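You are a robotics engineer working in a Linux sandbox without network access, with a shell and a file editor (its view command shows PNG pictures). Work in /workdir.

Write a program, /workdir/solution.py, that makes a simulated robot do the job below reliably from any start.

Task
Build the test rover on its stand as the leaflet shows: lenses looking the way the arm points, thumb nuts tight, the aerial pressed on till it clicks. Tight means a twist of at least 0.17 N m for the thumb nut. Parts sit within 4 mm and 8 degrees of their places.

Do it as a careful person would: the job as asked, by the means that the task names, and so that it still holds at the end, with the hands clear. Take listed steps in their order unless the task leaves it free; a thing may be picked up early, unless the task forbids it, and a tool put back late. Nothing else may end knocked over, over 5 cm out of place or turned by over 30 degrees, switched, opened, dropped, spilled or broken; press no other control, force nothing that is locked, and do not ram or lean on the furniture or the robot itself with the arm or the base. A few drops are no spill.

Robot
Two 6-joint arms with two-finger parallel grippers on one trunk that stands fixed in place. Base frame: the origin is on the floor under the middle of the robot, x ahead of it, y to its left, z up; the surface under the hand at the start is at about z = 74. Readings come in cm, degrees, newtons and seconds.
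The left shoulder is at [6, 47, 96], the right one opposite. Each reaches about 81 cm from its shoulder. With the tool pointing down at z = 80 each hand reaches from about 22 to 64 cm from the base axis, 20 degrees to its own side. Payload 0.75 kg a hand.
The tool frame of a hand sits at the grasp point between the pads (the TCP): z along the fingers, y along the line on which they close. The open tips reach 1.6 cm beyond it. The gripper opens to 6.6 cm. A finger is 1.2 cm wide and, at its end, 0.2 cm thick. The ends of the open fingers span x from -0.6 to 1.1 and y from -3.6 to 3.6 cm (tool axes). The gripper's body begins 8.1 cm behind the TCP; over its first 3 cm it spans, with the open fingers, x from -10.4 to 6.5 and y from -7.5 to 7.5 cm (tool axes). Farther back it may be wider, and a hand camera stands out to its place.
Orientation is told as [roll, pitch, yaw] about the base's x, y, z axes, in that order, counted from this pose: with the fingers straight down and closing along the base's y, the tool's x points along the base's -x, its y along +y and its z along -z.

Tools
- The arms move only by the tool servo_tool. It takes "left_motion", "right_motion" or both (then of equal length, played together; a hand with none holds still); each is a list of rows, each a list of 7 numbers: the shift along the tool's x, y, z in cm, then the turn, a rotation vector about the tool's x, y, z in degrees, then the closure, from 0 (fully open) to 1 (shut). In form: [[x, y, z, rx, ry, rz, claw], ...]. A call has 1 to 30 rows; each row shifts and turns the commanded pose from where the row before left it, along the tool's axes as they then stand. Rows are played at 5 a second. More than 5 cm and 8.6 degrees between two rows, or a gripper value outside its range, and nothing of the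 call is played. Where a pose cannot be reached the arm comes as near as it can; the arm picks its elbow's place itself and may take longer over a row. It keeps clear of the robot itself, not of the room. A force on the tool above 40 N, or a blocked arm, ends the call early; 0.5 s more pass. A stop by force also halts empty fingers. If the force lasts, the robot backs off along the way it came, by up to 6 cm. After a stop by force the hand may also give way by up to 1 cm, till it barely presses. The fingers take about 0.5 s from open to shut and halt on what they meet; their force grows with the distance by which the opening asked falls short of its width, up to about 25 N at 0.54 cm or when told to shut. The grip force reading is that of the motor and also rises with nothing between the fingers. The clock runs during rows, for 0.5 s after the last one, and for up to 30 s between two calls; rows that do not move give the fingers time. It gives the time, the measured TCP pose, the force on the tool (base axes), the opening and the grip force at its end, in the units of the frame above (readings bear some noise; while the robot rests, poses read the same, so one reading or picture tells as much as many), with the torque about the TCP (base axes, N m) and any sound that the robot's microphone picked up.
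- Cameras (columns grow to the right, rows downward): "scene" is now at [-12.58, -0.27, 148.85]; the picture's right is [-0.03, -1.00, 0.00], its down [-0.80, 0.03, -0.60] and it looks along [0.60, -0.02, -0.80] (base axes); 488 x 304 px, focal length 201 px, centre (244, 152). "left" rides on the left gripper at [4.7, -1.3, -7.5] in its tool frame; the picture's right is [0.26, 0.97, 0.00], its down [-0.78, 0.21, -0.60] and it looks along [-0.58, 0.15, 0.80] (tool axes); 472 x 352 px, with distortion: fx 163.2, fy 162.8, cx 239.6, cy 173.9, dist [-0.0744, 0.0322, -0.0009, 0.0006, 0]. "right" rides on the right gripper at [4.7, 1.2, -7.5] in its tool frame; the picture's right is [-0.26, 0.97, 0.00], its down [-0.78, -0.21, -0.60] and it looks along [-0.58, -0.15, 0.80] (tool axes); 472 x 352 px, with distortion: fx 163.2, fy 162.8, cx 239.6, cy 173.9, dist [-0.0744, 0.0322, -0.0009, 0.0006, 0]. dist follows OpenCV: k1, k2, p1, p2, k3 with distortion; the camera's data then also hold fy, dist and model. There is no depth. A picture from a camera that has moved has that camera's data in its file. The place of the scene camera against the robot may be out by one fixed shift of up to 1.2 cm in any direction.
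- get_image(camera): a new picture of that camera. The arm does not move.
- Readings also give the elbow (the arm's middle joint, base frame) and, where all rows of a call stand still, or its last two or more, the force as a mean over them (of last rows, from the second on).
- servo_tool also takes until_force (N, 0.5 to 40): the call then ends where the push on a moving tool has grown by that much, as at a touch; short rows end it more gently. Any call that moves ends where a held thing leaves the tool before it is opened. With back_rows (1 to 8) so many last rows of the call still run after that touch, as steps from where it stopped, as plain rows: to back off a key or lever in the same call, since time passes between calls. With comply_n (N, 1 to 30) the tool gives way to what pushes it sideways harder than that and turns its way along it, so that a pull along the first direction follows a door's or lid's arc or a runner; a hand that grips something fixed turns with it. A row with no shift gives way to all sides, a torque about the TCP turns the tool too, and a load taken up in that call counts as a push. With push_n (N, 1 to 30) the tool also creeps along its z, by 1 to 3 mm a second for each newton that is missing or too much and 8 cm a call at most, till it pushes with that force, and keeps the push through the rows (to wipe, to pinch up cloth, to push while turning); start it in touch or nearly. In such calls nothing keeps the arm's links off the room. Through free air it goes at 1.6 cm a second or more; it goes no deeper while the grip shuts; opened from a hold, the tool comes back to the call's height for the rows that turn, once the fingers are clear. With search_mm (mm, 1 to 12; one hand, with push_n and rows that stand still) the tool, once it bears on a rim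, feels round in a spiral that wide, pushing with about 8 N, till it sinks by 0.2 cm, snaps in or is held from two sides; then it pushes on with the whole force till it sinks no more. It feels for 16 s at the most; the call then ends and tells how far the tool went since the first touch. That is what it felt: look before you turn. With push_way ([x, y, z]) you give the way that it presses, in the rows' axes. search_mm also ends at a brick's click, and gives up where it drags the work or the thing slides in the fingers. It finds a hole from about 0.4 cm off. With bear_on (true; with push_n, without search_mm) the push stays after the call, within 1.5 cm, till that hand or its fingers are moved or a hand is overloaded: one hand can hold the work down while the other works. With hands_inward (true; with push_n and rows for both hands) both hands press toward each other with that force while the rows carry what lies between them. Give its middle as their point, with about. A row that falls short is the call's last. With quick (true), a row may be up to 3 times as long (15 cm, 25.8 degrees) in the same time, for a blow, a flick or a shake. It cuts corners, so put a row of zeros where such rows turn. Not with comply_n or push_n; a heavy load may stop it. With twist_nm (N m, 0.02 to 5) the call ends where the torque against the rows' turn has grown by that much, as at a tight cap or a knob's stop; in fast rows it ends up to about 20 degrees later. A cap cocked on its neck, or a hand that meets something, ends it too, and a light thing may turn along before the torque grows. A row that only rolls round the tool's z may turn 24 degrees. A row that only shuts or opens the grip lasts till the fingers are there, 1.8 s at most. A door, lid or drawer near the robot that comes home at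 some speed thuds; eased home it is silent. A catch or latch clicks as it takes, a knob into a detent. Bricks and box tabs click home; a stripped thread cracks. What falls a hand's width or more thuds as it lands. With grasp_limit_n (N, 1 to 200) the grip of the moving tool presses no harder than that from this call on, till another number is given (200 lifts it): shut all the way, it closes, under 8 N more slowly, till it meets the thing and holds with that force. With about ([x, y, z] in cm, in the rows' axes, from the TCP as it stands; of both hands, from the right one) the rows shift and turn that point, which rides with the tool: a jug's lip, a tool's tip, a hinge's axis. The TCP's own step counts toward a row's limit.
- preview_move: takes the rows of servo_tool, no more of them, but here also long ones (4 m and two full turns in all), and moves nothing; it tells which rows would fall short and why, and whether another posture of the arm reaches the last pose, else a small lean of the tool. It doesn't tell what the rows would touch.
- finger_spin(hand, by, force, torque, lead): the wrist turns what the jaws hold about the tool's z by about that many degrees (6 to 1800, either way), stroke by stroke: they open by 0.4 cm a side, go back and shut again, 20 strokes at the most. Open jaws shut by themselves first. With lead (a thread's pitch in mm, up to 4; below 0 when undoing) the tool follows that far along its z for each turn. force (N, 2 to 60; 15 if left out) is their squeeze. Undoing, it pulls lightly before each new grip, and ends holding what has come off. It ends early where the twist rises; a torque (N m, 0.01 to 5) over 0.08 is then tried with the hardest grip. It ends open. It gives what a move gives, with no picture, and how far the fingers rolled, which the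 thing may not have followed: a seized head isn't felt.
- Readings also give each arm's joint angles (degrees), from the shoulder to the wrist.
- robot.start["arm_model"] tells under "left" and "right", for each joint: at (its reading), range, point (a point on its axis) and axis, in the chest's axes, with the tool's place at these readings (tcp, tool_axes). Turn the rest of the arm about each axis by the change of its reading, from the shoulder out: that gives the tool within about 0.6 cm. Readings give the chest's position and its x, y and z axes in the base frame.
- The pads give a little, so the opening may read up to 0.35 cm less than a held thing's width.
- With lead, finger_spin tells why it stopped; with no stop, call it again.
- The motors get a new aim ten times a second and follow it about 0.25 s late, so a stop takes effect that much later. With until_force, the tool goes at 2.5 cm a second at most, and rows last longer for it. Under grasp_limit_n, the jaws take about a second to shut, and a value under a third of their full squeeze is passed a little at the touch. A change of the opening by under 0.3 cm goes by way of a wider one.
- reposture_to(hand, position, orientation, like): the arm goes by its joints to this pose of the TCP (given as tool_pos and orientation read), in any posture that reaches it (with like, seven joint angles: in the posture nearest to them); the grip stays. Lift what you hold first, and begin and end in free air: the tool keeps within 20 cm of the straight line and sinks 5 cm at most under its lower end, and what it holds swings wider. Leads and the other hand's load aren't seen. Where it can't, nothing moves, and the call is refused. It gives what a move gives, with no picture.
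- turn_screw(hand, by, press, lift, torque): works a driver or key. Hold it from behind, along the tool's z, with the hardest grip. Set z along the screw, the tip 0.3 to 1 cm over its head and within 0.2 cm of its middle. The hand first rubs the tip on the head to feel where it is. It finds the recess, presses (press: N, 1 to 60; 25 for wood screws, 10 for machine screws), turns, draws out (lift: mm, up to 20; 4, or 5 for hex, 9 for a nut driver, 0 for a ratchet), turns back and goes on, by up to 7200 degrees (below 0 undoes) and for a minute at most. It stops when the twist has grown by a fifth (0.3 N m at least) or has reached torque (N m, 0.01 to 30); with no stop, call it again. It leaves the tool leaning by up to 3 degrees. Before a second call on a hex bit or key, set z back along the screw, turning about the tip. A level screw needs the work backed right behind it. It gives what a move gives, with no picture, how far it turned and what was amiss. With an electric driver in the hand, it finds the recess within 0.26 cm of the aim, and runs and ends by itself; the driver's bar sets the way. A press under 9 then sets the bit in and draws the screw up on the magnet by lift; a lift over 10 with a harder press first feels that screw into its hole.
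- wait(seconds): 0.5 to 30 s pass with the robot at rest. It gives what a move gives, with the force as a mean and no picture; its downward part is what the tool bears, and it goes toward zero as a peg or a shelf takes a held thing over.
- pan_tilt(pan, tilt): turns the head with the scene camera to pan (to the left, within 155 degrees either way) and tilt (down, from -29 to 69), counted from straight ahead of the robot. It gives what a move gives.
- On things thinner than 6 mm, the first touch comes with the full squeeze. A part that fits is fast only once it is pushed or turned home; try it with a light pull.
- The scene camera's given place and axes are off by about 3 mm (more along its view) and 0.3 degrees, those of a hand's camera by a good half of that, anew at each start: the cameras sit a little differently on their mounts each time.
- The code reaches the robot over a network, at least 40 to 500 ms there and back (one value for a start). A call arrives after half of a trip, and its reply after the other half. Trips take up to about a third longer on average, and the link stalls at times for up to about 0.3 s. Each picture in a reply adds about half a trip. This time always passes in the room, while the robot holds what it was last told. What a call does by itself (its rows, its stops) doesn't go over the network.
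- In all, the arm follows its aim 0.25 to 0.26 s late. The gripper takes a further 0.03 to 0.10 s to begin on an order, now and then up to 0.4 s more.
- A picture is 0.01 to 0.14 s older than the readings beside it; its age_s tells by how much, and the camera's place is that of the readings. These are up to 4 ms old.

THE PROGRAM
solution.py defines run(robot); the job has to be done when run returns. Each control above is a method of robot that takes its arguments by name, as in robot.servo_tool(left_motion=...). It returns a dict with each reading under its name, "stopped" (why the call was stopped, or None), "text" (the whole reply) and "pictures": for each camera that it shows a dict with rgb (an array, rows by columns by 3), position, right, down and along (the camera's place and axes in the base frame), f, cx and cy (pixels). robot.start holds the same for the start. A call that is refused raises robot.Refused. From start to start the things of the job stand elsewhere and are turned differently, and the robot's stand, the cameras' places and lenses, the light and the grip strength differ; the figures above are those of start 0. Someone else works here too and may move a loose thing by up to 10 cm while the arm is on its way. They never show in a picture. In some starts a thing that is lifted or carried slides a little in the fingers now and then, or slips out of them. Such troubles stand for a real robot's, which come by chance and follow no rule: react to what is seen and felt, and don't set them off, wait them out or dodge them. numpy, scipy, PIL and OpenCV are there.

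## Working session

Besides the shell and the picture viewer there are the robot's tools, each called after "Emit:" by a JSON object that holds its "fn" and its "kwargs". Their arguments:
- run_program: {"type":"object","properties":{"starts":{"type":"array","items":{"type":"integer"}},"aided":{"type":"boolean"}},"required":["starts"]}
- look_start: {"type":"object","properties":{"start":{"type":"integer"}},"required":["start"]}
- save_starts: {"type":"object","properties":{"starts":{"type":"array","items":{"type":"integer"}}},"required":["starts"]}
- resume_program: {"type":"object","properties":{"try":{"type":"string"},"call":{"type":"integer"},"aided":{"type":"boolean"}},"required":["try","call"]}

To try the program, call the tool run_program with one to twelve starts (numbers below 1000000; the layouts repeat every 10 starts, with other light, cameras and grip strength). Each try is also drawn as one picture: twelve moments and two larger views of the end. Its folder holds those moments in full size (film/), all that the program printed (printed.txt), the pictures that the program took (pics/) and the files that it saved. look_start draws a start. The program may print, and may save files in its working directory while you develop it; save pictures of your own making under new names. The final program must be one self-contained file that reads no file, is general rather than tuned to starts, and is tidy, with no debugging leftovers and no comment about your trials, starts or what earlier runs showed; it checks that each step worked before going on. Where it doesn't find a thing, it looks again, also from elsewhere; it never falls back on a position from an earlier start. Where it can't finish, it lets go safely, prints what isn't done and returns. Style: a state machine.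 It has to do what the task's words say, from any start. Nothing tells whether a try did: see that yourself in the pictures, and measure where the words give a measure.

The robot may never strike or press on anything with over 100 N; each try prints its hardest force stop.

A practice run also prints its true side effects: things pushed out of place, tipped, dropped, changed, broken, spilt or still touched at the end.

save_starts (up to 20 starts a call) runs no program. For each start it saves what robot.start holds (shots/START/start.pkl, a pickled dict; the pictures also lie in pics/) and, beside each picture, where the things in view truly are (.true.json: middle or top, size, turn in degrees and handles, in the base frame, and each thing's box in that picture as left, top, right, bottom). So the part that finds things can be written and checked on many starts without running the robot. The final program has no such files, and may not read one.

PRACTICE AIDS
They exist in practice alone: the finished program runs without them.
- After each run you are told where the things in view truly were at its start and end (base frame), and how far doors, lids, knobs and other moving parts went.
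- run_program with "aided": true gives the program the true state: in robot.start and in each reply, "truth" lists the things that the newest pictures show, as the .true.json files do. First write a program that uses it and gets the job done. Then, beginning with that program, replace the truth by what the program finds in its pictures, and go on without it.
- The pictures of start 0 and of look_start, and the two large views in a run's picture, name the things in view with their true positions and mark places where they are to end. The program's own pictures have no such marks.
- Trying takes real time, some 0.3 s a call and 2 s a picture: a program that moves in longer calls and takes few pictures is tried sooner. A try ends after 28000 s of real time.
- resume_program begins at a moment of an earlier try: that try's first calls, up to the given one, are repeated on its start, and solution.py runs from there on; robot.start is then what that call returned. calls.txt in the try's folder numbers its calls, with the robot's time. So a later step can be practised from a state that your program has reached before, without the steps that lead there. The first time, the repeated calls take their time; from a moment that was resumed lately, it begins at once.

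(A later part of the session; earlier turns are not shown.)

```bash
cd /workdir; cat src/80_build.py
```

```text
# ---------------------------------------------------------------- the state machine

IN_HAND = spread((2, 3, 3), (0.15, 0.08, 0.15))
NUDGED = spread((0.3, 0.3, 0.7), (0.1, 0.1, 0.02))
FINE = np.array([0.09, 0.09, 0.35])
NUT_OPENING = 4.2
MOST_TROUBLES = 7


class Builder:
    """Each state is a method that does one step and gives the next state."""

    def __init__(self, robot):
        self.robot, self.world, self.mover, self.scout = robot, None, None, None
        self.job = self.part = self.route = None
        self.shunned, self.troubles, self.aside = [], Counter(), False

    def run(self, state):
        while state:
            try:
                state = state()
            except (Trouble, self.robot.Refused) as trouble:
                DEV_TROUBLE(trouble)  # DEV
                self.troubles[self.job] += 1
                state = self.recover if self.troubles[self.job] < MOST_TROUBLES + 4 else self.report

    # ---- bookkeeping

    @property
    def fitted(self):
        return sorted((part for part in self.world.parts if part.job), key=lambda part: part.kind is not CHASSIS)

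    @property
    def loose(self):
        return [part for part in self.world.parts if not part.job]

    def seat(self, job):
        """The pose that a job's part is to have."""
        if job is None:
            return np.eye(4)
        under = next((other for step in LEAFLET for other in step if other.kind is job.onto), None)
        base = next((part.pose for part in self.fitted if part.job == under), self.seat(under))
        return base @ shift(job.x, job.y, job.z) @ turn(EZ, job.yaw)

    def nearest_seat(self, job, pose):
        seats = self.seat(job) @ job.kind.twins
        if job.kind.round:
            local = inverse(seats[0]) @ pose
            return seats[0] @ turn(EZ, np.degrees(np.arctan2(local[1, 0], local[0, 0])))
        return seats[angle_between(seats, pose).argmin()]

    def sits(self, part):
        seat = self.nearest_seat(part.job, part.pose)
        return norm((part.pose - seat)[:3, 3]) < 0.3 and angle_between(part.pose, seat) < 6.5

    def open_steps(self):
        done = [part.job for part in self.fitted]
        return list(filter(None, ([job for job in step if job not in done] for step in LEAFLET)))

    def ghost(self, job):
        return Part(job.kind, self.seat(job))

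    def planner(self, part, job):
        return Planner(self.world, part, self.seat(job) @ job.kind.twins, self.shunned)

    def in_the_way(self, part):
        """Whether a loose part would hinder the steps before its own, or be shut in by them."""
        earlier = itertools.takewhile(lambda step: all(job.kind is not part.kind for job in step), self.open_steps())
        ghosts = [self.ghost(job) for step in earlier for job in step]
        gap = clearance(ghosts, carry(part.pose, part.shape.edges), 0, 6)
        return gap < 0.6 or gap < 6 and Planner(self.world, part, [], [], ghosts).pick_cost() > 12

    # ---- states

    def survey(self):
        picture, fixed = self.robot.start["pictures"]["scene"], World([]).fixed
        for pan in (0, -20, 20, None):
            base = find_bench(picture, fixed)
            if base is not None:
                break
            if pan is None:
                print("Not done: the stand was not found, so nothing is built.")
                return None
            self.robot.pan_tilt(pan=pan, tilt=48)
            picture = self.robot.get_image(camera="scene")["pictures"]["scene"]
        self.world = World([Arm(side, self.robot.start, base) for side in ("left", "right")], base)
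        self.mover = Mover(self.robot, self.world)
        self.scout = Scout(self.mover)
        for arm in self.world.arms:
            self.mover.look(arm)
        self.scout.sweep()
        return self.choose

    def choose(self):
        """Takes the easiest job of the first open step, after clearing away what would hinder it."""
        self.shunned, self.part = [], None
        jobs = [job for step in self.open_steps()[:1] for job in step if self.troubles[job] < MOST_TROUBLES]
        if not jobs:
            return self.finish
        self.job = jobs[0]
        self.scout.follow_up()
        for part in self.loose:
            if part.moves < 3 and self.in_the_way(part):
                self.part, self.aside = part, True
                part.moves += 1
                return self.inspect
        options = [(part, job) for job in jobs for part in self.loose if part.kind is job.kind]
        if not options:
            return self.search
        blocks = {(part, job) for job in jobs for part in self.loose
                  if clearance([self.ghost(job)], carry(part.pose, part.shape.edges), 0, 2) < 1.5}

        def cost(option):
            part, job = option
            hindered = any(other is not part and place == job for other, place in blocks)
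            hinders = any(other is part for other, _ in blocks)
            return (min(self.planner(part, job).route(0)[0], 30) + 80 * hindered - 35 * hinders
                    + 5 * self.troubles[job] + 12 * part.moves)

        self.aside, (self.part, self.job) = False, min(options, key=cost)
        self.part.moves += 1
        return self.plan if self.part.at_home and self.part.moves == 1 else self.inspect

    def search(self):
        self.scout.sweep()
        self.troubles[self.job] += 2
        return self.choose

    def inspect(self):
        self.world.remove(self.part)
        moves, self.part = self.part.moves, self.scout.inspect(self.part)
        if not self.part:
            raise Trouble("the part is not where it was")
        self.part.moves = moves
        return self.plan

    def plan(self):
        if self.aside:
            ghosts = [self.ghost(job) for step in self.open_steps() for job in step]
            _, self.route = Planner(self.world, self.part, resting_poses(self.world, self.part, ghosts), self.shunned).route()
        else:
            _, self.route = self.planner(self.part, self.job).route()
        if not self.route:
            raise Trouble("no way to bring it there")
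        if not self.world.holder(self.part):
            return self.pick
        role = self.route[0].station.role
        return self.hand_over if role == AIR else self.set_down if role == REST or self.aside else self.fit

    def pick(self):
        arm = self.route[0].arm
        self.mover.park(self.world.other(arm))
        self.take(self.route[0])
        self.mover.slide(arm, shift(z=lift_for(self.world, self.part, self.part.pose)) @ arm.tool)
        self.watch(arm)
        return self.plan

    def hand_over(self):
        (giver, _, _, station), stage = self.route[:2]
        self.mover.park(stage.arm)
        self.mover.travel(giver, giver.solve(station.pose @ giver.grip))
        self.watch(giver)
        self.take(stage)
        self.mover.open(giver, giver.width + PLAY + 0.3)
        self.mover.slide(giver, giver.tool @ shift(z=-STAND_OFF))
        self.mover.park(giver)
        self.watch(stage.arm)
        return self.plan

    def set_down(self):
        arm, _, _, station = self.route[0]
        self.lower(arm, lambda: station.pose, 0, 0)
        self.release(arm)
        return self.choose if self.aside else self.plan

    def fit(self):
        arm, _, _, station = self.route[0]
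        self.lower(arm, lambda: self.nearest_seat(self.job, station.pose), self.part.kind.depth, 2)
        self.part.job = self.job
        return self.click if self.part.kind is WHIP else self.check

    def tighten(self):
        """Screws the nut down, stroke by stroke, till it holds against the twist that counts as tight."""
        nut, mover = self.part, self.mover
        arm, grips = widest_swing(self.world, nut, NUT_OPENING)
        mover.park(self.world.other(arm))
        mover.open(arm, NUT_OPENING)
        mover.travel(arm, arm.solve(shift(*nut.pose[:3, 3] + 2 * EZ) @ grips[0]))
        mover.look(arm)
        turned, reached, stalls = 0, 0, 0
        while stalls < 5:
            tools = shift(*self.seat(self.job)[:3, 3]) @ (grips[len(grips) // 2 - 3:][:7] if stalls else grips)
            over = [arm.joints] + list(arm.solve(shift(*self.seat(self.job)[:3, 3] + 1.8 * EZ) @ grips))
            start = len(grips) // 2 - 3 if stalls else 0
            back = np.array([over[1 + n] for n in np.linspace(reached, start, 12).round().astype(int)])
            mover.trace(arm, [np.array([arm.joints, back[0]]), back, np.array([back[-1], arm.solve(tools[0])])], (0.5, 2.5, 0.25), quick=True)
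            mover.settle(arm, tools[0], tools[0, :3, 3], 1.8 * EZ, 0.25, 2)
            mover.open(arm, 0)
            try:
                mover.trace(arm, [arm.solve(tools)], 0.5 if stalls else 1, False, twist_nm=(0.12, 0.2, 0.26, 0.26, 0.17)[stalls])
                stalls = stalls + 1 if 0 < stalls < 4 else 0
            except Stopped:
                stalls += 1
            reached = angle_between(grips, arm.tool).argmin()
            turned += 6 * (reached - start)
            DEV_SAY("stroke", start, reached, len(grips), turned, stalls, (arm.tool - shift(*self.seat(self.job)[:3, 3]) @ grips[reached])[:3, 3], arm.width, mover.reply[arm.side + "_moment"][2], "L%.1f" % arm.lean[5], mover.reply["stopped"])
            mover.open(arm, NUT_OPENING)
            if turned > 3600:
                break
        mover.slide(arm, shift(z=2) @ arm.tool @ shift(z=-3))
        self.world.loosen([nut], spread(0, (0, 0, 0.4)))
        mover.look(arm)
        DEV_SAY("nut at", (nut.pose - self.seat(self.job))[:3, 3])
        return self.choose

    def click(self):
        arm = self.world.holder(self.part)
        for _ in range(6):
            self.mover.press(arm, self.part.centre, 4)
        return self.check

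    def check(self):
        if self.release(self.world.holder(self.part)) < 0.55 or not self.sits(self.part):
            self.world.remove(self.part)
            self.part = self.scout.inspect(self.part)
            if not self.part:
                raise Trouble("the part is gone")
            self.part.job, self.part.moves = self.job, 1
            if not self.sits(self.part):
                self.part.job = None
                raise Trouble("it does not sit")
        return self.tighten if self.part.kind is NUT else self.choose

    def recover(self):
        """Gets the hands clear, and goes on with what they still hold."""
        holder = self.world.holder(self.part)
        if holder and holder.width < self.part.kind.thinnest - 0.25:
            holder.part, holder, self.part.misses = None, None, 2
        for arm in sorted(self.world.arms, key=lambda arm: arm is holder):
            self.mover.withdraw(arm)
        if holder:
            self.part.job = None
            self.watch(holder)
        return self.plan if holder and self.troubles[self.job] < MOST_TROUBLES else self.finish if holder else self.choose

    def finish(self):
        for arm in self.world.arms:
            self.mover.park(arm)
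        return self.report

    def report(self):
        for name, count in Counter(job.kind.name for step in self.open_steps() for job in step).items():
            print(f"Not done: {count} x {name}")

    # ---- handling

    def opening(self, tool, width):
        """The widest opening for which there is room on the way to a grip."""
        widths = np.minimum(width + np.array([PLAY, 1.7, 2.4, 3.4]), WIDE_OPEN)
        tools = tool @ frame(position=np.outer((0, -1.5, -3, -STAND_OFF), EZ))
        gaps = hand_gaps(self.world.obstacles(), tools[:, None], widths, 0.8).min(0)
        return widths[gaps > gaps.max() - 0.05][-1]

    def look(self, arm):
        """Takes a picture. Gives how well it bears out the part's pose, and its view."""
        contour = self.mover.look(arm)
        if contour is None:
            return 0, None
        backing, count = contour.backing(self.part)
        return (backing * count + 0.6 * 8) / (count + 8), contour.view

    def watch(self, arm):
        """Looks at what the hand holds, which may have slid or swung in the fingers."""
        before = arm.grip
        self.world.loosen([self.part], IN_HAND / 4)
        backing, view = self.look(arm)
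        if view and backing < 0.72 and self.scout.find_in_hand(arm, view):
            self.world.restart(self.part, IN_HAND)
            self.look(arm)
        if angle_between(before, arm.grip) > 12:
            raise Trouble("it has turned in the fingers")

    def take(self, stage):
        arm, part, mover = stage.arm, self.part, self.mover
        giver = self.world.holder(part)
        mover.open(arm, stage.width + 1.5 if giver else self.opening(part.pose @ stage.grip, stage.width))
        mover.travel(arm, arm.solve(part.pose @ stage.grip @ shift(z=-STAND_OFF)))
        for back in (2.8, 0):
            self.world.loosen([part], NUDGED)
            if self.look(arm)[0] < 0.5:
                raise Trouble("the part is not where it was")
            tool = part.pose @ stage.grip @ shift(z=-back)
            mover.slide(arm, tool, 0.25, free=back > 0)
        mover.settle(arm, tool, tool[:3, 3], -2.8 * tool[:3, 2], 0.25, 2)
        mover.send(arm, [arm.aim] * 5, np.r_[np.linspace(arm.claw, claw_for(stage.width - 0.4), 4)[1:], 1, 1])
        if abs(arm.width - stage.width + 0.15) > 0.45:
            raise Trouble("the grip missed")
        if giver:
            giver.part = None
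        off = twist_between(np.eye(4), inverse(part.pose @ stage.grip) @ arm.tool, np.zeros(3))
        arm.part, arm.grip = part, stage.grip @ screw(off * (0, 1, 0, 1, 0, 1))
        self.world.restart(part, IN_HAND)

    def lower(self, arm, target, depth, force):
        """Brings the held part over its target, which may move with each picture, and down into it."""
        part, mover = self.part, self.mover

        def tool_at(height):
            return shift(z=height) @ target() @ arm.grip

        def height():
            return (part.pose - target())[2, 3]

        mover.park(self.world.other(arm))
        mover.travel(arm, arm.solve(tool_at(max(lift_for(self.world, part, target()), depth + 3))))
        for _ in range(3):
            self.watch(arm)
            mover.slide(arm, tool_at(depth + 1.5))
            self.watch(arm)
            mover.slide(arm, tool_at(depth + 0.45), 0.15)
            mover.settle(arm, tool_at(depth + 0.45), target()[:3, 3], 1.5 * EZ, FINE, 3 if depth else 0)
            mover.slide(arm, tool_at(depth - 0.6), 0.12, free=False)
            if depth and height() > depth - 0.3:
                mover.wiggle(arm, 0.3)
            if not depth or height() < depth - 0.25:
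                mover.slide(arm, tool_at(-0.2), 0.15, free=False)
                mover.press(arm, target()[:3, 3], force)
                if height() > 0.2:
                    mover.wiggle(arm, 0.4)
                self.world.loosen(self.fitted, NUDGED)
                self.watch(arm)
                if height() < 0.25:
                    return
            mover.slide(arm, tool_at(depth + 3), free=False)
            self.world.loosen(self.fitted, NUDGED)
        self.shunned.append(arm.grip)
        raise Trouble("it does not go in")

    def release(self, arm):
        """Lets go and draws back. Gives how well a picture bears out that the part has stayed."""
        part, mover = self.part, self.mover
        arm.part = None
        self.world.restart(part, spread(2, 0.15))
        self.world.loosen(self.fitted, NUDGED)
        mover.send(arm, [arm.aim_for(arm.joints, 0)])
        mover.open(arm, self.opening(arm.tool, arm.width + 0.2))
        mover.slide(arm, arm.tool @ shift(z=-STAND_OFF))
        return self.look(arm)[0]


def run(robot):
    builder = Builder(robot)
    builder.run(builder.survey)
DEV_TROUBLE = DEV_SAY = print  # DEV
```

```bash
cd /workdir; cat src/30_models.py src/55_parts.py src/75_move.py
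```

```text
# ---------------------------------------------------------------- models of the bench and the parts

MAT_HEIGHT = 75
MAT_SPAN = np.array([(-22, -46.5), (12, 45.5)])
TABLE_SPAN = np.array([(-29, -53), (24, 56)])
STAND_AT = (-0.44, -0.48)
SIDES = (-1, 1)


def table_model():
    return (box(TABLE, (-26.5, 60), 60, (-4, -1)) + box(BROWN, *MAT_SPAN.T, (-1, -0.1))
            + box(MAT, *MAT_SPAN.T, (-0.1, 0)))


def stand_model():
    top = 4.46
    guide = (box(YELLOW, 0.85, (0, 0.33), (top - 0.33, top + 0.46))
             + put(shift(0, 0, top + 0.35) @ turn(EX, -23.04), box(YELLOW, 0.95, (0, 0.10), (0, 0.79))))
    solids = box(YELLOW, 4.46, 10.95, (0, 1.05)) + box(YELLOW, 5.50, 9.21, (top - 0.27, top))
    for half_turn, side in itertools.product((0, 180), (-1, 1)):
        solids += put(turn(EZ, half_turn) @ shift(side * 3.20, 10.14),
                      guide + box(YELLOW, 0.83, (-1, 0), (top - 0.30, top)))
        solids += put(turn(EZ, half_turn + 90) @ shift(side * 3.88, 5.13), guide)
    for side in (-1, 1):
        solids += at(0, side * 6.01, rod(METAL, 1.21, (1, top - 1 / 10)))
    return at(*STAND_AT, solids)


def rack_model():
    top = 8.12
    solids = box(BLACK, 1.58, 9.95, (5.99, top))
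    for side in (-1, 1):
        solids += at(0, side * 3.98, box(BLACK, 1.15, 1.16, (0, 7)))
        solids += at(side * 4.68, 0, box(BLACK, 1.10, 9.46, (0, 0.41)))
    return at(4, 32, solids)


def holders_model():
    solids = (at(-17, 16, walls(BLACK, 0.93, 0.93, 0.33, (0, 1.52)))
              + at(-16.98, 8.02, box(BLACK, 0.40, 0.41, (0, 0.96)))
              + at(-16.99, -0.98, rod(BLACK, 0.79, (0, 1.17)))
              + at(-16.98, -13.99, walls(BLACK, 0.84, 0.84, 0.30, (0, 3.13))))
    slot = at(-5.28, 0, walls(BLACK, 0.64, 1.51, 0.30, (0, 1.63)))
    return solids + at(0, -49 / 2, slot) + at(0, -39, slot)


def chassis_model():
    rim, floor = 4.47, 0.42
    solids = walls(WHITE, 10, 5, 0.34, (0.1, rim)) + box(WHITE, 9.8, 4.8, (0, floor))
    solids += at(-4, 0, walls(BLUE, 3.45, 2.15, 0.3, (floor, 1.12)))
    solids += at(3.8, 0, walls(GREEN, 2.95, 2.45, 0.3, (floor, 1.12)))
    solids += at(10.53, 0, walls(ORANGE, 0.82, 0.83, 0.3, (1.8, 3.87)))
    for side in SIDES:
        solids += at(side * 8.6, 0, rod(METAL, 0.49, (floor, 4.44)) + rod(METAL, 0.28, (4, 6.27)))
        for place in (-7.8, 0, 7.8):
            solids += at(place, side * 5.53, walls(METAL, 0.83, 0.83, 0.31, (1.8, 3.87)))
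    return solids


def leg_model():
    hub = shift(0, 0, -4.82) @ turn(EX, 90)
    return (box(METAL, 0.49, 0.49, (-1.99, 0)) + box(METAL, 0.71, (-7 / 2, 0.44), (0, 0.46))
            + at(0, -3.90, rod(GOLD, 1.07, (-0.82, 1.87))) + box(METAL, 0.61, (-2.23, -1.85), (-5.36, 0))
            + put(hub, rod(BLACK, 2.91, (2.54, 5.24)) + rod(METAL, 0.37, (2, 3))))


def battery_model():
    return box(BLUE, 3.09, 1.78, (0, 2.96)) + box(BLACK, 1.2, 1.8, (0.2, 2.98))


def computer_model():
    solids = box(GREEN, 2.58, 2.08, (0, 2.35))
    for fin in range(-7, 8, 2):
        solids += at(fin * 0.31, 0, box(GREEN, 0.12, 1.89, (2, 2.96)))
    return solids


def arm_model():
    return (box(ORANGE, 0.48, 0.48, (-1.91, 0)) + box(ORANGE, 0.67, (-2, 0.42), (0, 0.55))
            + at(0, -2.11, rod(ORANGE, 0.89, (-0.59, 2.24))) + box(ORANGE, 0.41, (-6, -2), (0.82, 1.79))
            + at(0, -6.01, rod(BLACK, 0.87, (-0.52, 2.11)) + rod(METAL, 0.18, (-2.5, 0))))


def deck_model():
    top = 0.38
    solids = (box(METAL, 10, 6.3, (0, top)) + box(GOLD, 1.33, 1.14, (top, 2.55))
              + at(-4.5, 3.02, rod(WHITE, 0.78, (top, 1.72)) + rod(BLACK, 0.44, (top, 1.74)))
              + at(-4.5, -3.4, rod(RED, 0.38, (top, 1.16)))
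              + at(5, -3, walls(WHITE, 0.94, 0.94, 0.3, (top, 1.98))))
    for side in SIDES:
        solids += at(0, side * 5, walls(BLUE, 1.52, 0.62, 0.3, (top, 1.76)))
        solids += at(side * 8.6, 0, rod(BLACK, 0.35, (0.1, top + 0.01)))
    return solids


def nut_model():
    return (rod(BLACK, 1.22, (0.6, 1.78)) + rod(SLATE, 1.21, (1.7, 1.79)) + rod(BLACK, 0.7, (0, 0.6))
            + rod(BLACK, 0.3, (1, 1.8)))


def wing_model():
    top = 1 / 2
    solids = (at(0, 0.36, box(WHITE, 1.17, 3 / 10, (-3 / 2, 0))) + box(WHITE, 3 / 2, 1, (0, 3 / 2))
              + at(0, -4, box(NAVY, 6, 3, (0.26, top - 1 / 50)) + box(WHITE, 5.83, 2.82, (top - 1 / 50, top))))
    for x, y in itertools.product(range(-5, 6, 2), (-2, 0, 2)):
        solids += at(x * 0.95, y * 0.92 - 4, box(NAVY, 0.88, 0.85, (top - 1 / 100, top + 1 / 1000)))
    return solids


def mast_model():
    return (box(WHITE, 0.59, 0.59, (0, 1.7)) + rod(WHITE, 0.92, (1.7, 1.98)) + rod(WHITE, 0.7, (1.7, 10))
            + rod(GOLD, 0.89, (9.8, 10.38)) + box(METAL, 0.43, 0.43, (10, 11.57)))


def whip_model():
    return rod(RED, 0.79, (0, 2.05)) + rod(RED, 0.79, (2.05, 2.6), 0.27) + rod(RED, 0.21, (1, 7.95))


def dish_model():
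    return (rod(METAL, 0.38, (0, 2)) + rod(GOLD, 0.67, (1.5, 3.9))
            + rod(GOLD, 0.82, (3.66, 4.62), 2.49) + rod(METAL, 0.3, (4.5, 4.68)))


def head_model():
    solids = box(WHITE, 1.39, 2.68, (1.35, 3.34)) + walls(WHITE, 0.86, 0.86, 0.35, (0, 1.5))
    for side in SIDES:
        solids += put(shift(0, side * 1.7, 2.37) @ turn(EY, 90), rod(BLACK, 0.73, (1, 2.19)))
    return solids


def keep_out(base):
    """The room that the basket, the leaflet and the robot's own platform take."""
    return (box(UNKNOWN, (13, 45), (8, 60), (-1, 10.5))
            + put(shift(18, 0, -1) @ turn(EY, 26), box(UNKNOWN, (0, 20), (-45, 5), (0, 32)))
            + put(base, box(UNKNOWN, (-10, 18), 60, (70, 85.3))))


# ---------------------------------------------------------------- the parts and the leaflet's steps

# A place where two fingers can hold a part: its middle, the line of closing, its width and a cost.
Hold = namedtuple("Hold", "point line width cost")
PAD = shift(-0.3, 0, 0)
PLAY = 1.1


def across(line, width, points, cost=0):
    return [Hold(np.array(point, float), line, width, cost) for point in points]


def around(width, points, cost=0, step=15):
    return [hold for line in turn(EZ, np.arange(0, 180, step))[:, :3, 0] for hold in across(line, width, points, cost)]


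class Kind:
    """A kind of part: how it can be held, the turn that leaves it the same, and how deep it goes in."""

    def __init__(self, name, solids, holds, same_after, depth, stands=False, homes=()):
        self.name, self.shape, self.holds = name, Shape(solids), holds
        self.twins, self.round = turn(EZ, np.arange(0, 360, same_after)), same_after < 90
        self.thinnest = min(hold.width for hold in holds)
        self.depth, self.stands, self.homes = depth, stands, list(homes)

    @cached_property
    def grips(self):
        """Poses of the tool in the part's frame, with the widths and costs of these grips."""
        poses, widths, costs, alone = [], [], [], [Body(self.name, self.shape, np.eye(4))]

        def touches(tools, width):
            balls = hand_balls(width)
            return clearance(alone, carry(tools, balls[:, :3]), balls[:, 3] * 1.1, 0.5) < 0.05

        for hold, (depth, cost) in itertools.product(self.holds, ((0.2, 0), (0.7, 0.5), (1.2, 1.5))):
            closing = frame(position=hold.point) @ inverse(upright(hold.line)) @ turn(EX, (90, -90))
            tools = (closing[:, None] @ turn(EY, np.arange(0, 360, 15)) @ PAD @ shift(z=-depth)).reshape(-1, 4, 4)
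            tools = tools[~touches(tools, hold.width + 0.4)]
            errors = frame(position=[(0.45, 0, 0.2), (-0.35, 0, 0.2)])[:, None]
            tight = touches(tools @ errors, hold.width + 0.4).any(0) | touches(tools, hold.width + PLAY + 0.4)
            poses += list(tools)
            widths += [hold.width] * len(tools)
            costs += list(hold.cost + cost + 3 * tight)
        return np.array(poses), np.array(widths), np.array(costs, float)


class Part(Body):
    def __init__(self, kind, pose):
        super().__init__(kind.name, kind.shape, pose)
        self.kind, self.job, self.misses, self.moves = kind, None, 0, 0

    @property
    def at_home(self):
        return any(norm((home - self.pose)[:3, 3]) < 0.5 and self.pose[2, 2] > 0.99 for home in self.kind.homes)


CHASSIS = Kind("chassis", chassis_model(),
               across(EY, 0.3, [(x, y * 4.85, 3.3) for x in (-2.6, 2.6) for y in SIDES])
               + across(EX, 0.3, [(x * 9.85, y * 2.7, 3.3) for x in SIDES for y in SIDES], 4), 360, 1.1, True)
LEG = Kind("wheel leg", leg_model(),
           around(2.15, [(0, -3.9, 1.1)]) + across(EZ, 2.7, [(0, -4.1, 0.5)], 2)
           + across(EY, 2.7, [(1.6 * x, -3.9, 1.6 * z - 4.8) for x, z, _ in turn(EZ, range(0, 360, 45))[:, :3, 0]], 3),
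           360, 2.0, homes=[shift(4 + 0.8 * x, y, 8.27) @ turn(EZ, 90 * x) for x in SIDES for y in (24, 32, 40)])
BATTERY = Kind("battery", battery_model(),
               across(EY, 3.6, [(0, 0, 1.9)]) + across(EY, 3.6, [(x * 1.9, 0, 1.9) for x in SIDES], 1.5)
               + across(EZ, 2.9, [(x * 1.9, 0, 1.43) for x in (-1, 0, 1)], 2), 180, 0.7, True)
COMPUTER = Kind("computer", computer_model(),
                across(EY, 4.2, [(0, 0, 1.5)]) + across(EX, 5.2, [(0, 0, 1.5)], 1)
                + across(EY, 4.2, [(x * 1.5, 0, 1.5) for x in SIDES], 1.5)
                + across(EZ, 2.9, [(0, 0, 1.43)], 2), 180, 0.7, True)
CORER = Kind("coring arm", arm_model(),
             around(1.8, [(0, -2.1, 1.2)]) + around(1.8, [(0, -6, 1)], 3, 30)
             + across(EZ, 2.85, [(0, -2.1, 0.83)], 1) + across(EX, 1.3, [(0, -0.3, 0.3)], 4), 360, 1.9)
DECK = Kind("deck", deck_model(),
            across(EX, 2.65, [(0, 0, 1.4)]) + across(EY, 2.3, [(0, 0, 1.4)])
            + across(EZ, 0.3, [(x * 3.2, y * 5.5, 0.1) for x in SIDES for y in SIDES], 6), 360, 1.9, True)
NUT = Kind("thumb nut", nut_model(), around(2.45, [(0, 0, 1.2)]) + across(EZ, 1.8, [(0, 0, 0.9)], 5), 30, 0.95, True)
WING = Kind("solar wing", wing_model(),
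            across(EX, 3, [(0, 0, 0.9)]) + across(EY, 2.1, [(0, 0, 1.1)], 1)
            + across(EZ, 0.2, [(x * 5.1, y, 0.36) for x in SIDES for y in (-2.3, -4)] + [(0, -6, 0.36)], 5),
            360, 1.4, homes=[shift(-5.7, y, 1.65) @ turn(EZ, -90) for y in (-24.5, -39)])
MAST = Kind("mast", mast_model(),
            around(1.4, [(0, 0, 4)], 0, 30) + around(1.4, [(0, 0, 8.4)], 1, 30)
            + around(1.8, [(0, 0, 10.1)], 3, 45), 90, 1.5, homes=[shift(-17, 16)])
WHIP = Kind("red aerial", whip_model(),
            around(1.55, [(0, 0, 1.1)]) + around(0.4, [(0, 0, 4.5)], 6, 30), 30, 0.8, homes=[shift(-17, -8)])
DISH = Kind("dish", dish_model(), around(1.35, [(0, 0, 2.5)]) + around(5, [(0, 0, 4.3)], 2, 30), 30, 1.3)
HEAD = Kind("camera head", head_model(),
            across(EX, 2.8, [(0, 0, 2.7)], 1) + across(EY, 5.4, [(0, 0, 2.3)])
            + across(EX, 3.6, [(0.4, y * 1.7, 2.3) for y in SIDES], 2)
            + across(EZ, 2, [(0, y * 2, 2.26) for y in SIDES], 3), 360, 1.2, True)

# A part's place: the kind of part that it goes onto (none for the stand), and its pose on that.
Job = namedtuple("Job", "kind onto x y z yaw")
LEAFLET = [
    [Job(CHASSIS, None, *STAND_AT, 4.5, -90)],
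    [Job(LEG, CHASSIS, x, y * 5.53, 3.88, 90 + 90 * y) for x in (-7.8, 0, 7.8) for y in SIDES],
    [Job(BATTERY, CHASSIS, -4, 0, 0.4, 0), Job(COMPUTER, CHASSIS, 3.8, 0, 0.4, 0)],
    [Job(CORER, CHASSIS, 10.53, 0, 3.88, 90)],
    [Job(DECK, CHASSIS, 0, 0, 4.49, 0)],
    [Job(NUT, CHASSIS, x * 8.6, 0, 5.33, 0) for x in SIDES],
    [Job(WING, DECK, 0, y * 5.38, 1.78, 90 + 90 * y) for y in SIDES],
    [Job(MAST, DECK, 5, -3, 0.4, 0), Job(WHIP, DECK, -4.5, -3.4, 0.4, 0), Job(DISH, DECK, -4.5, 3.02, 0.4, 0)],
    [Job(HEAD, MAST, 0, 0, 10.4, 0)]]


# ---------------------------------------------------------------- moving


class Stopped(Trouble):
    """The robot has ended a motion early."""


def claw_for(width):
    return float(np.clip(0.988 - width / 6.76, 0, 1))


def straight(arm, start, end):
    """Joint angles along the straight way between two poses of the tool."""
    twists = np.outer(np.linspace(0, 1, 10), twist_between(start, end, start[:3, 3]))
    path = arm.solve(screw(twists, start[:3, 3]) @ start)
    if abs(np.diff(path, axis=0)).max() > 25:
        raise Trouble("out of reach")
    return np.clip(path, LOWEST - 5, HIGHEST + 2)


class Mover:
    """The robot's controls, in terms of true poses on the bench."""

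    def __init__(self, robot, world):
        self.robot, self.world, self.reply = robot, world, None

    def call(self, control, **arguments):
        self.reply = getattr(self.robot, control)(**arguments)
        for arm in self.world.arms:
            arm.read(self.reply)
        self.world.follow_hands()

    def anchor(self, arm):
        """Gives the arm an aim that is known exactly, which relative rows alone cannot."""
        arm.aim, arm.bias, arm.adrift = arm.joints + SAG * loads(arm.joints), np.zeros(6), False
        tool = arm.shoulder @ links(arm.aim)[2]
        angles = Rotation.from_matrix(tool[:3, :3] * (-1, 1, -1)).as_euler("xyz", degrees=True)
        self.call("reposture_to", hand=arm.side, position=tool[:3, 3].tolist(), orientation=angles.tolist())

    def send(self, arm, aims, claws=None, **options):
        """Takes the arm's aim through these joint angles, a row for each."""
        aims, rows = np.vstack([arm.aim, aims]), []
        claws = np.broadcast_to(arm.claw if claws is None else claws, len(aims) - 1)
        poses, longest = links(aims)[2], 2.95 if options.get("quick") else 0.98
        for step, claw in zip(inverse(poses[:-1]) @ poses[1:], claws):
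            twist = twist_between(np.eye(4), step, np.zeros(3))
            count = 1 + int(max(norm(twist[3:]) / 5, np.degrees(norm(twist[:3])) / 8.6) / longest)
            rows += [np.r_[twist[3:] @ rotation_by(twist[:3] * n / count) / count, np.degrees(twist[:3]) / count,
                           claw].tolist() for n in range(count)]
        for first in range(0, len(rows), 30):
            self.call("servo_tool", **{arm.side + "_motion": rows[first:first + 30]}, **options)
            arm.aim, arm.claw = aims[-1], claws[-1]
            if "stopped in row" in self.reply["text"] or "out of reach" in self.reply["text"] or self.reply["stopped"]:
                arm.aim, arm.adrift = arm.joints, True
                if arm.part and "left the tool" in self.reply["text"]:
                    arm.part.misses, arm.part = 2, None
                raise Stopped(self.reply["stopped"] or "the arm fell short")

    def trace(self, arm, paths, pace=1.0, free=True, **options):
        """Follows paths of joint angles one after the other, easing into and out of each."""
        joints = [arm.joints[None]]
        for path, pace in zip(paths, np.broadcast_to(pace, len(paths))):
            poses = links(path)[2]
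            lengths = np.r_[0, np.maximum(norm(np.diff(poses[:, :3, 3], axis=0), axis=1) / 4,
                                          angle_between(poses[1:], poses[:-1]) / 8).cumsum()] / pace
            speeds = np.ones(int(lengths[-1]) + 2)
            speeds[[0, -1]] = 0.4
            marks = speeds.cumsum() * lengths[-1] / speeds.sum()
            joints.append(np.transpose([np.interp(marks, lengths, column) for column in path.T]))
        joints = np.vstack(joints)
        changes = joints[1:] - joints[np.maximum(np.arange(len(joints) - 1) - 1, 0)]
        changes[-1] = joints[-1] - paths[-1][len(paths[-1]) // 2]
        self.send(arm, arm.aim_for(joints[1:], changes), **options)
        if free:
            arm.learn_bias(changes[-1])

    def travel(self, arm, joints):
        if arm.adrift:
            self.anchor(arm)
        stops = [arm.joints] + free_path(self.world, arm, joints)
        self.trace(arm, [np.linspace(a, b, 20) for a, b in zip(stops, stops[1:])])

    def slide(self, arm, tool, pace=0.3, free=True):
        """Moves the tool along a straight line."""
        self.trace(arm, [straight(arm, arm.tool, tool)], pace, free)

    def settle(self, arm, tool, point, back, within, tries):
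        """Backs off and comes again till a point that rides with the tool is near enough to its place.

        Friction swallows small corrections, but it stops the joints alike if they come the same way.
        """
        for _ in range(tries):
            if norm(twist_between(tool, arm.tool, point)[3:] / within) < 1:
                return
            behind = shift(*back) @ tool
            self.trace(arm, [straight(arm, arm.tool, behind), straight(arm, behind, tool)], 0.2)
        if norm(twist_between(tool, arm.tool, point)[3:]) > 0.7:
            raise Trouble("something is in the way")

    def press(self, arm, point, newtons):
        """Leans straight down on a point with this much more force."""
        torques = -newtons / 100 * np.degrees(arm.sway(1, point)[5, :6])
        self.send(arm, np.linspace(arm.aim, arm.aim + torques / STIFFNESS, 3 + int(abs(newtons) / 4))[1:])

    def wiggle(self, arm, radius, turns=3):
        """Lets the wrist lead the tool round in a spiral, out and back in."""
        angles = np.arange(1, 6 * turns + 1) * np.pi / 3
        sizes = np.degrees(radius / HAND) * np.sin(angles / turns / 2) ** 2
        swing = np.zeros((len(angles), 6))
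        swing[:, 3] = sizes * np.cos(angles) / max(np.sin(np.radians(arm.joints[4])), 0.4)
        swing[:, 4] = sizes * np.sin(angles)
        swing[:, 5] = 2 * sizes * np.sin(1.5 * angles)
        self.send(arm, arm.aim + swing)

    def open(self, arm, width):
        if abs(claw_for(width) - arm.claw) > 0.05:
            self.send(arm, [arm.aim], claw_for(width))

    def park(self, arm):
        if abs(arm.joints - PARKED)[:3].max() > 8:
            self.travel(arm, np.r_[PARKED[:5], arm.joints[5]])

    def withdraw(self, arm):
        """Takes a hand that is among things the way that clears them best."""
        if not arm.part and arm.claw == 1:
            self.open(arm, arm.width + PLAY)
        other, bodies = self.world.other(arm), self.world.obstacles(arm.part)
        others, sizes = other.balls(other.joints, other.width)

        def gaps(joints):
            centres, radii = arm.balls(joints, arm.width, True)
            apart = [(cdist(each, others) - sizes - radii[:, None]).min() for each in centres]
            return np.minimum(clearance(bodies, centres, radii, 3), apart)

        if gaps(arm.joints[None])[0] < 1.5:
            back = -arm.tool[:3, 2]
            ways = unit([EZ, back, EZ + back] if arm.part else [back, EZ + back, EZ])
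            paths = [np.clip(arm.solve(frame(position=np.outer(range(6), way)) @ arm.tool), LOWEST - 5, HIGHEST + 2)
                     for way in ways]
            merits = [gaps(path).mean() - 0.2 * n - abs(path - arm.joints).max() / 100 for n, path in enumerate(paths)]
            self.trace(arm, [paths[np.argmax(merits)]], 0.3)

    def look(self, arm):
        picture = self.robot.get_image(camera=arm.side)["pictures"][arm.side]
        return self.world.observe(arm, self.world.view_from(arm, picture))
```

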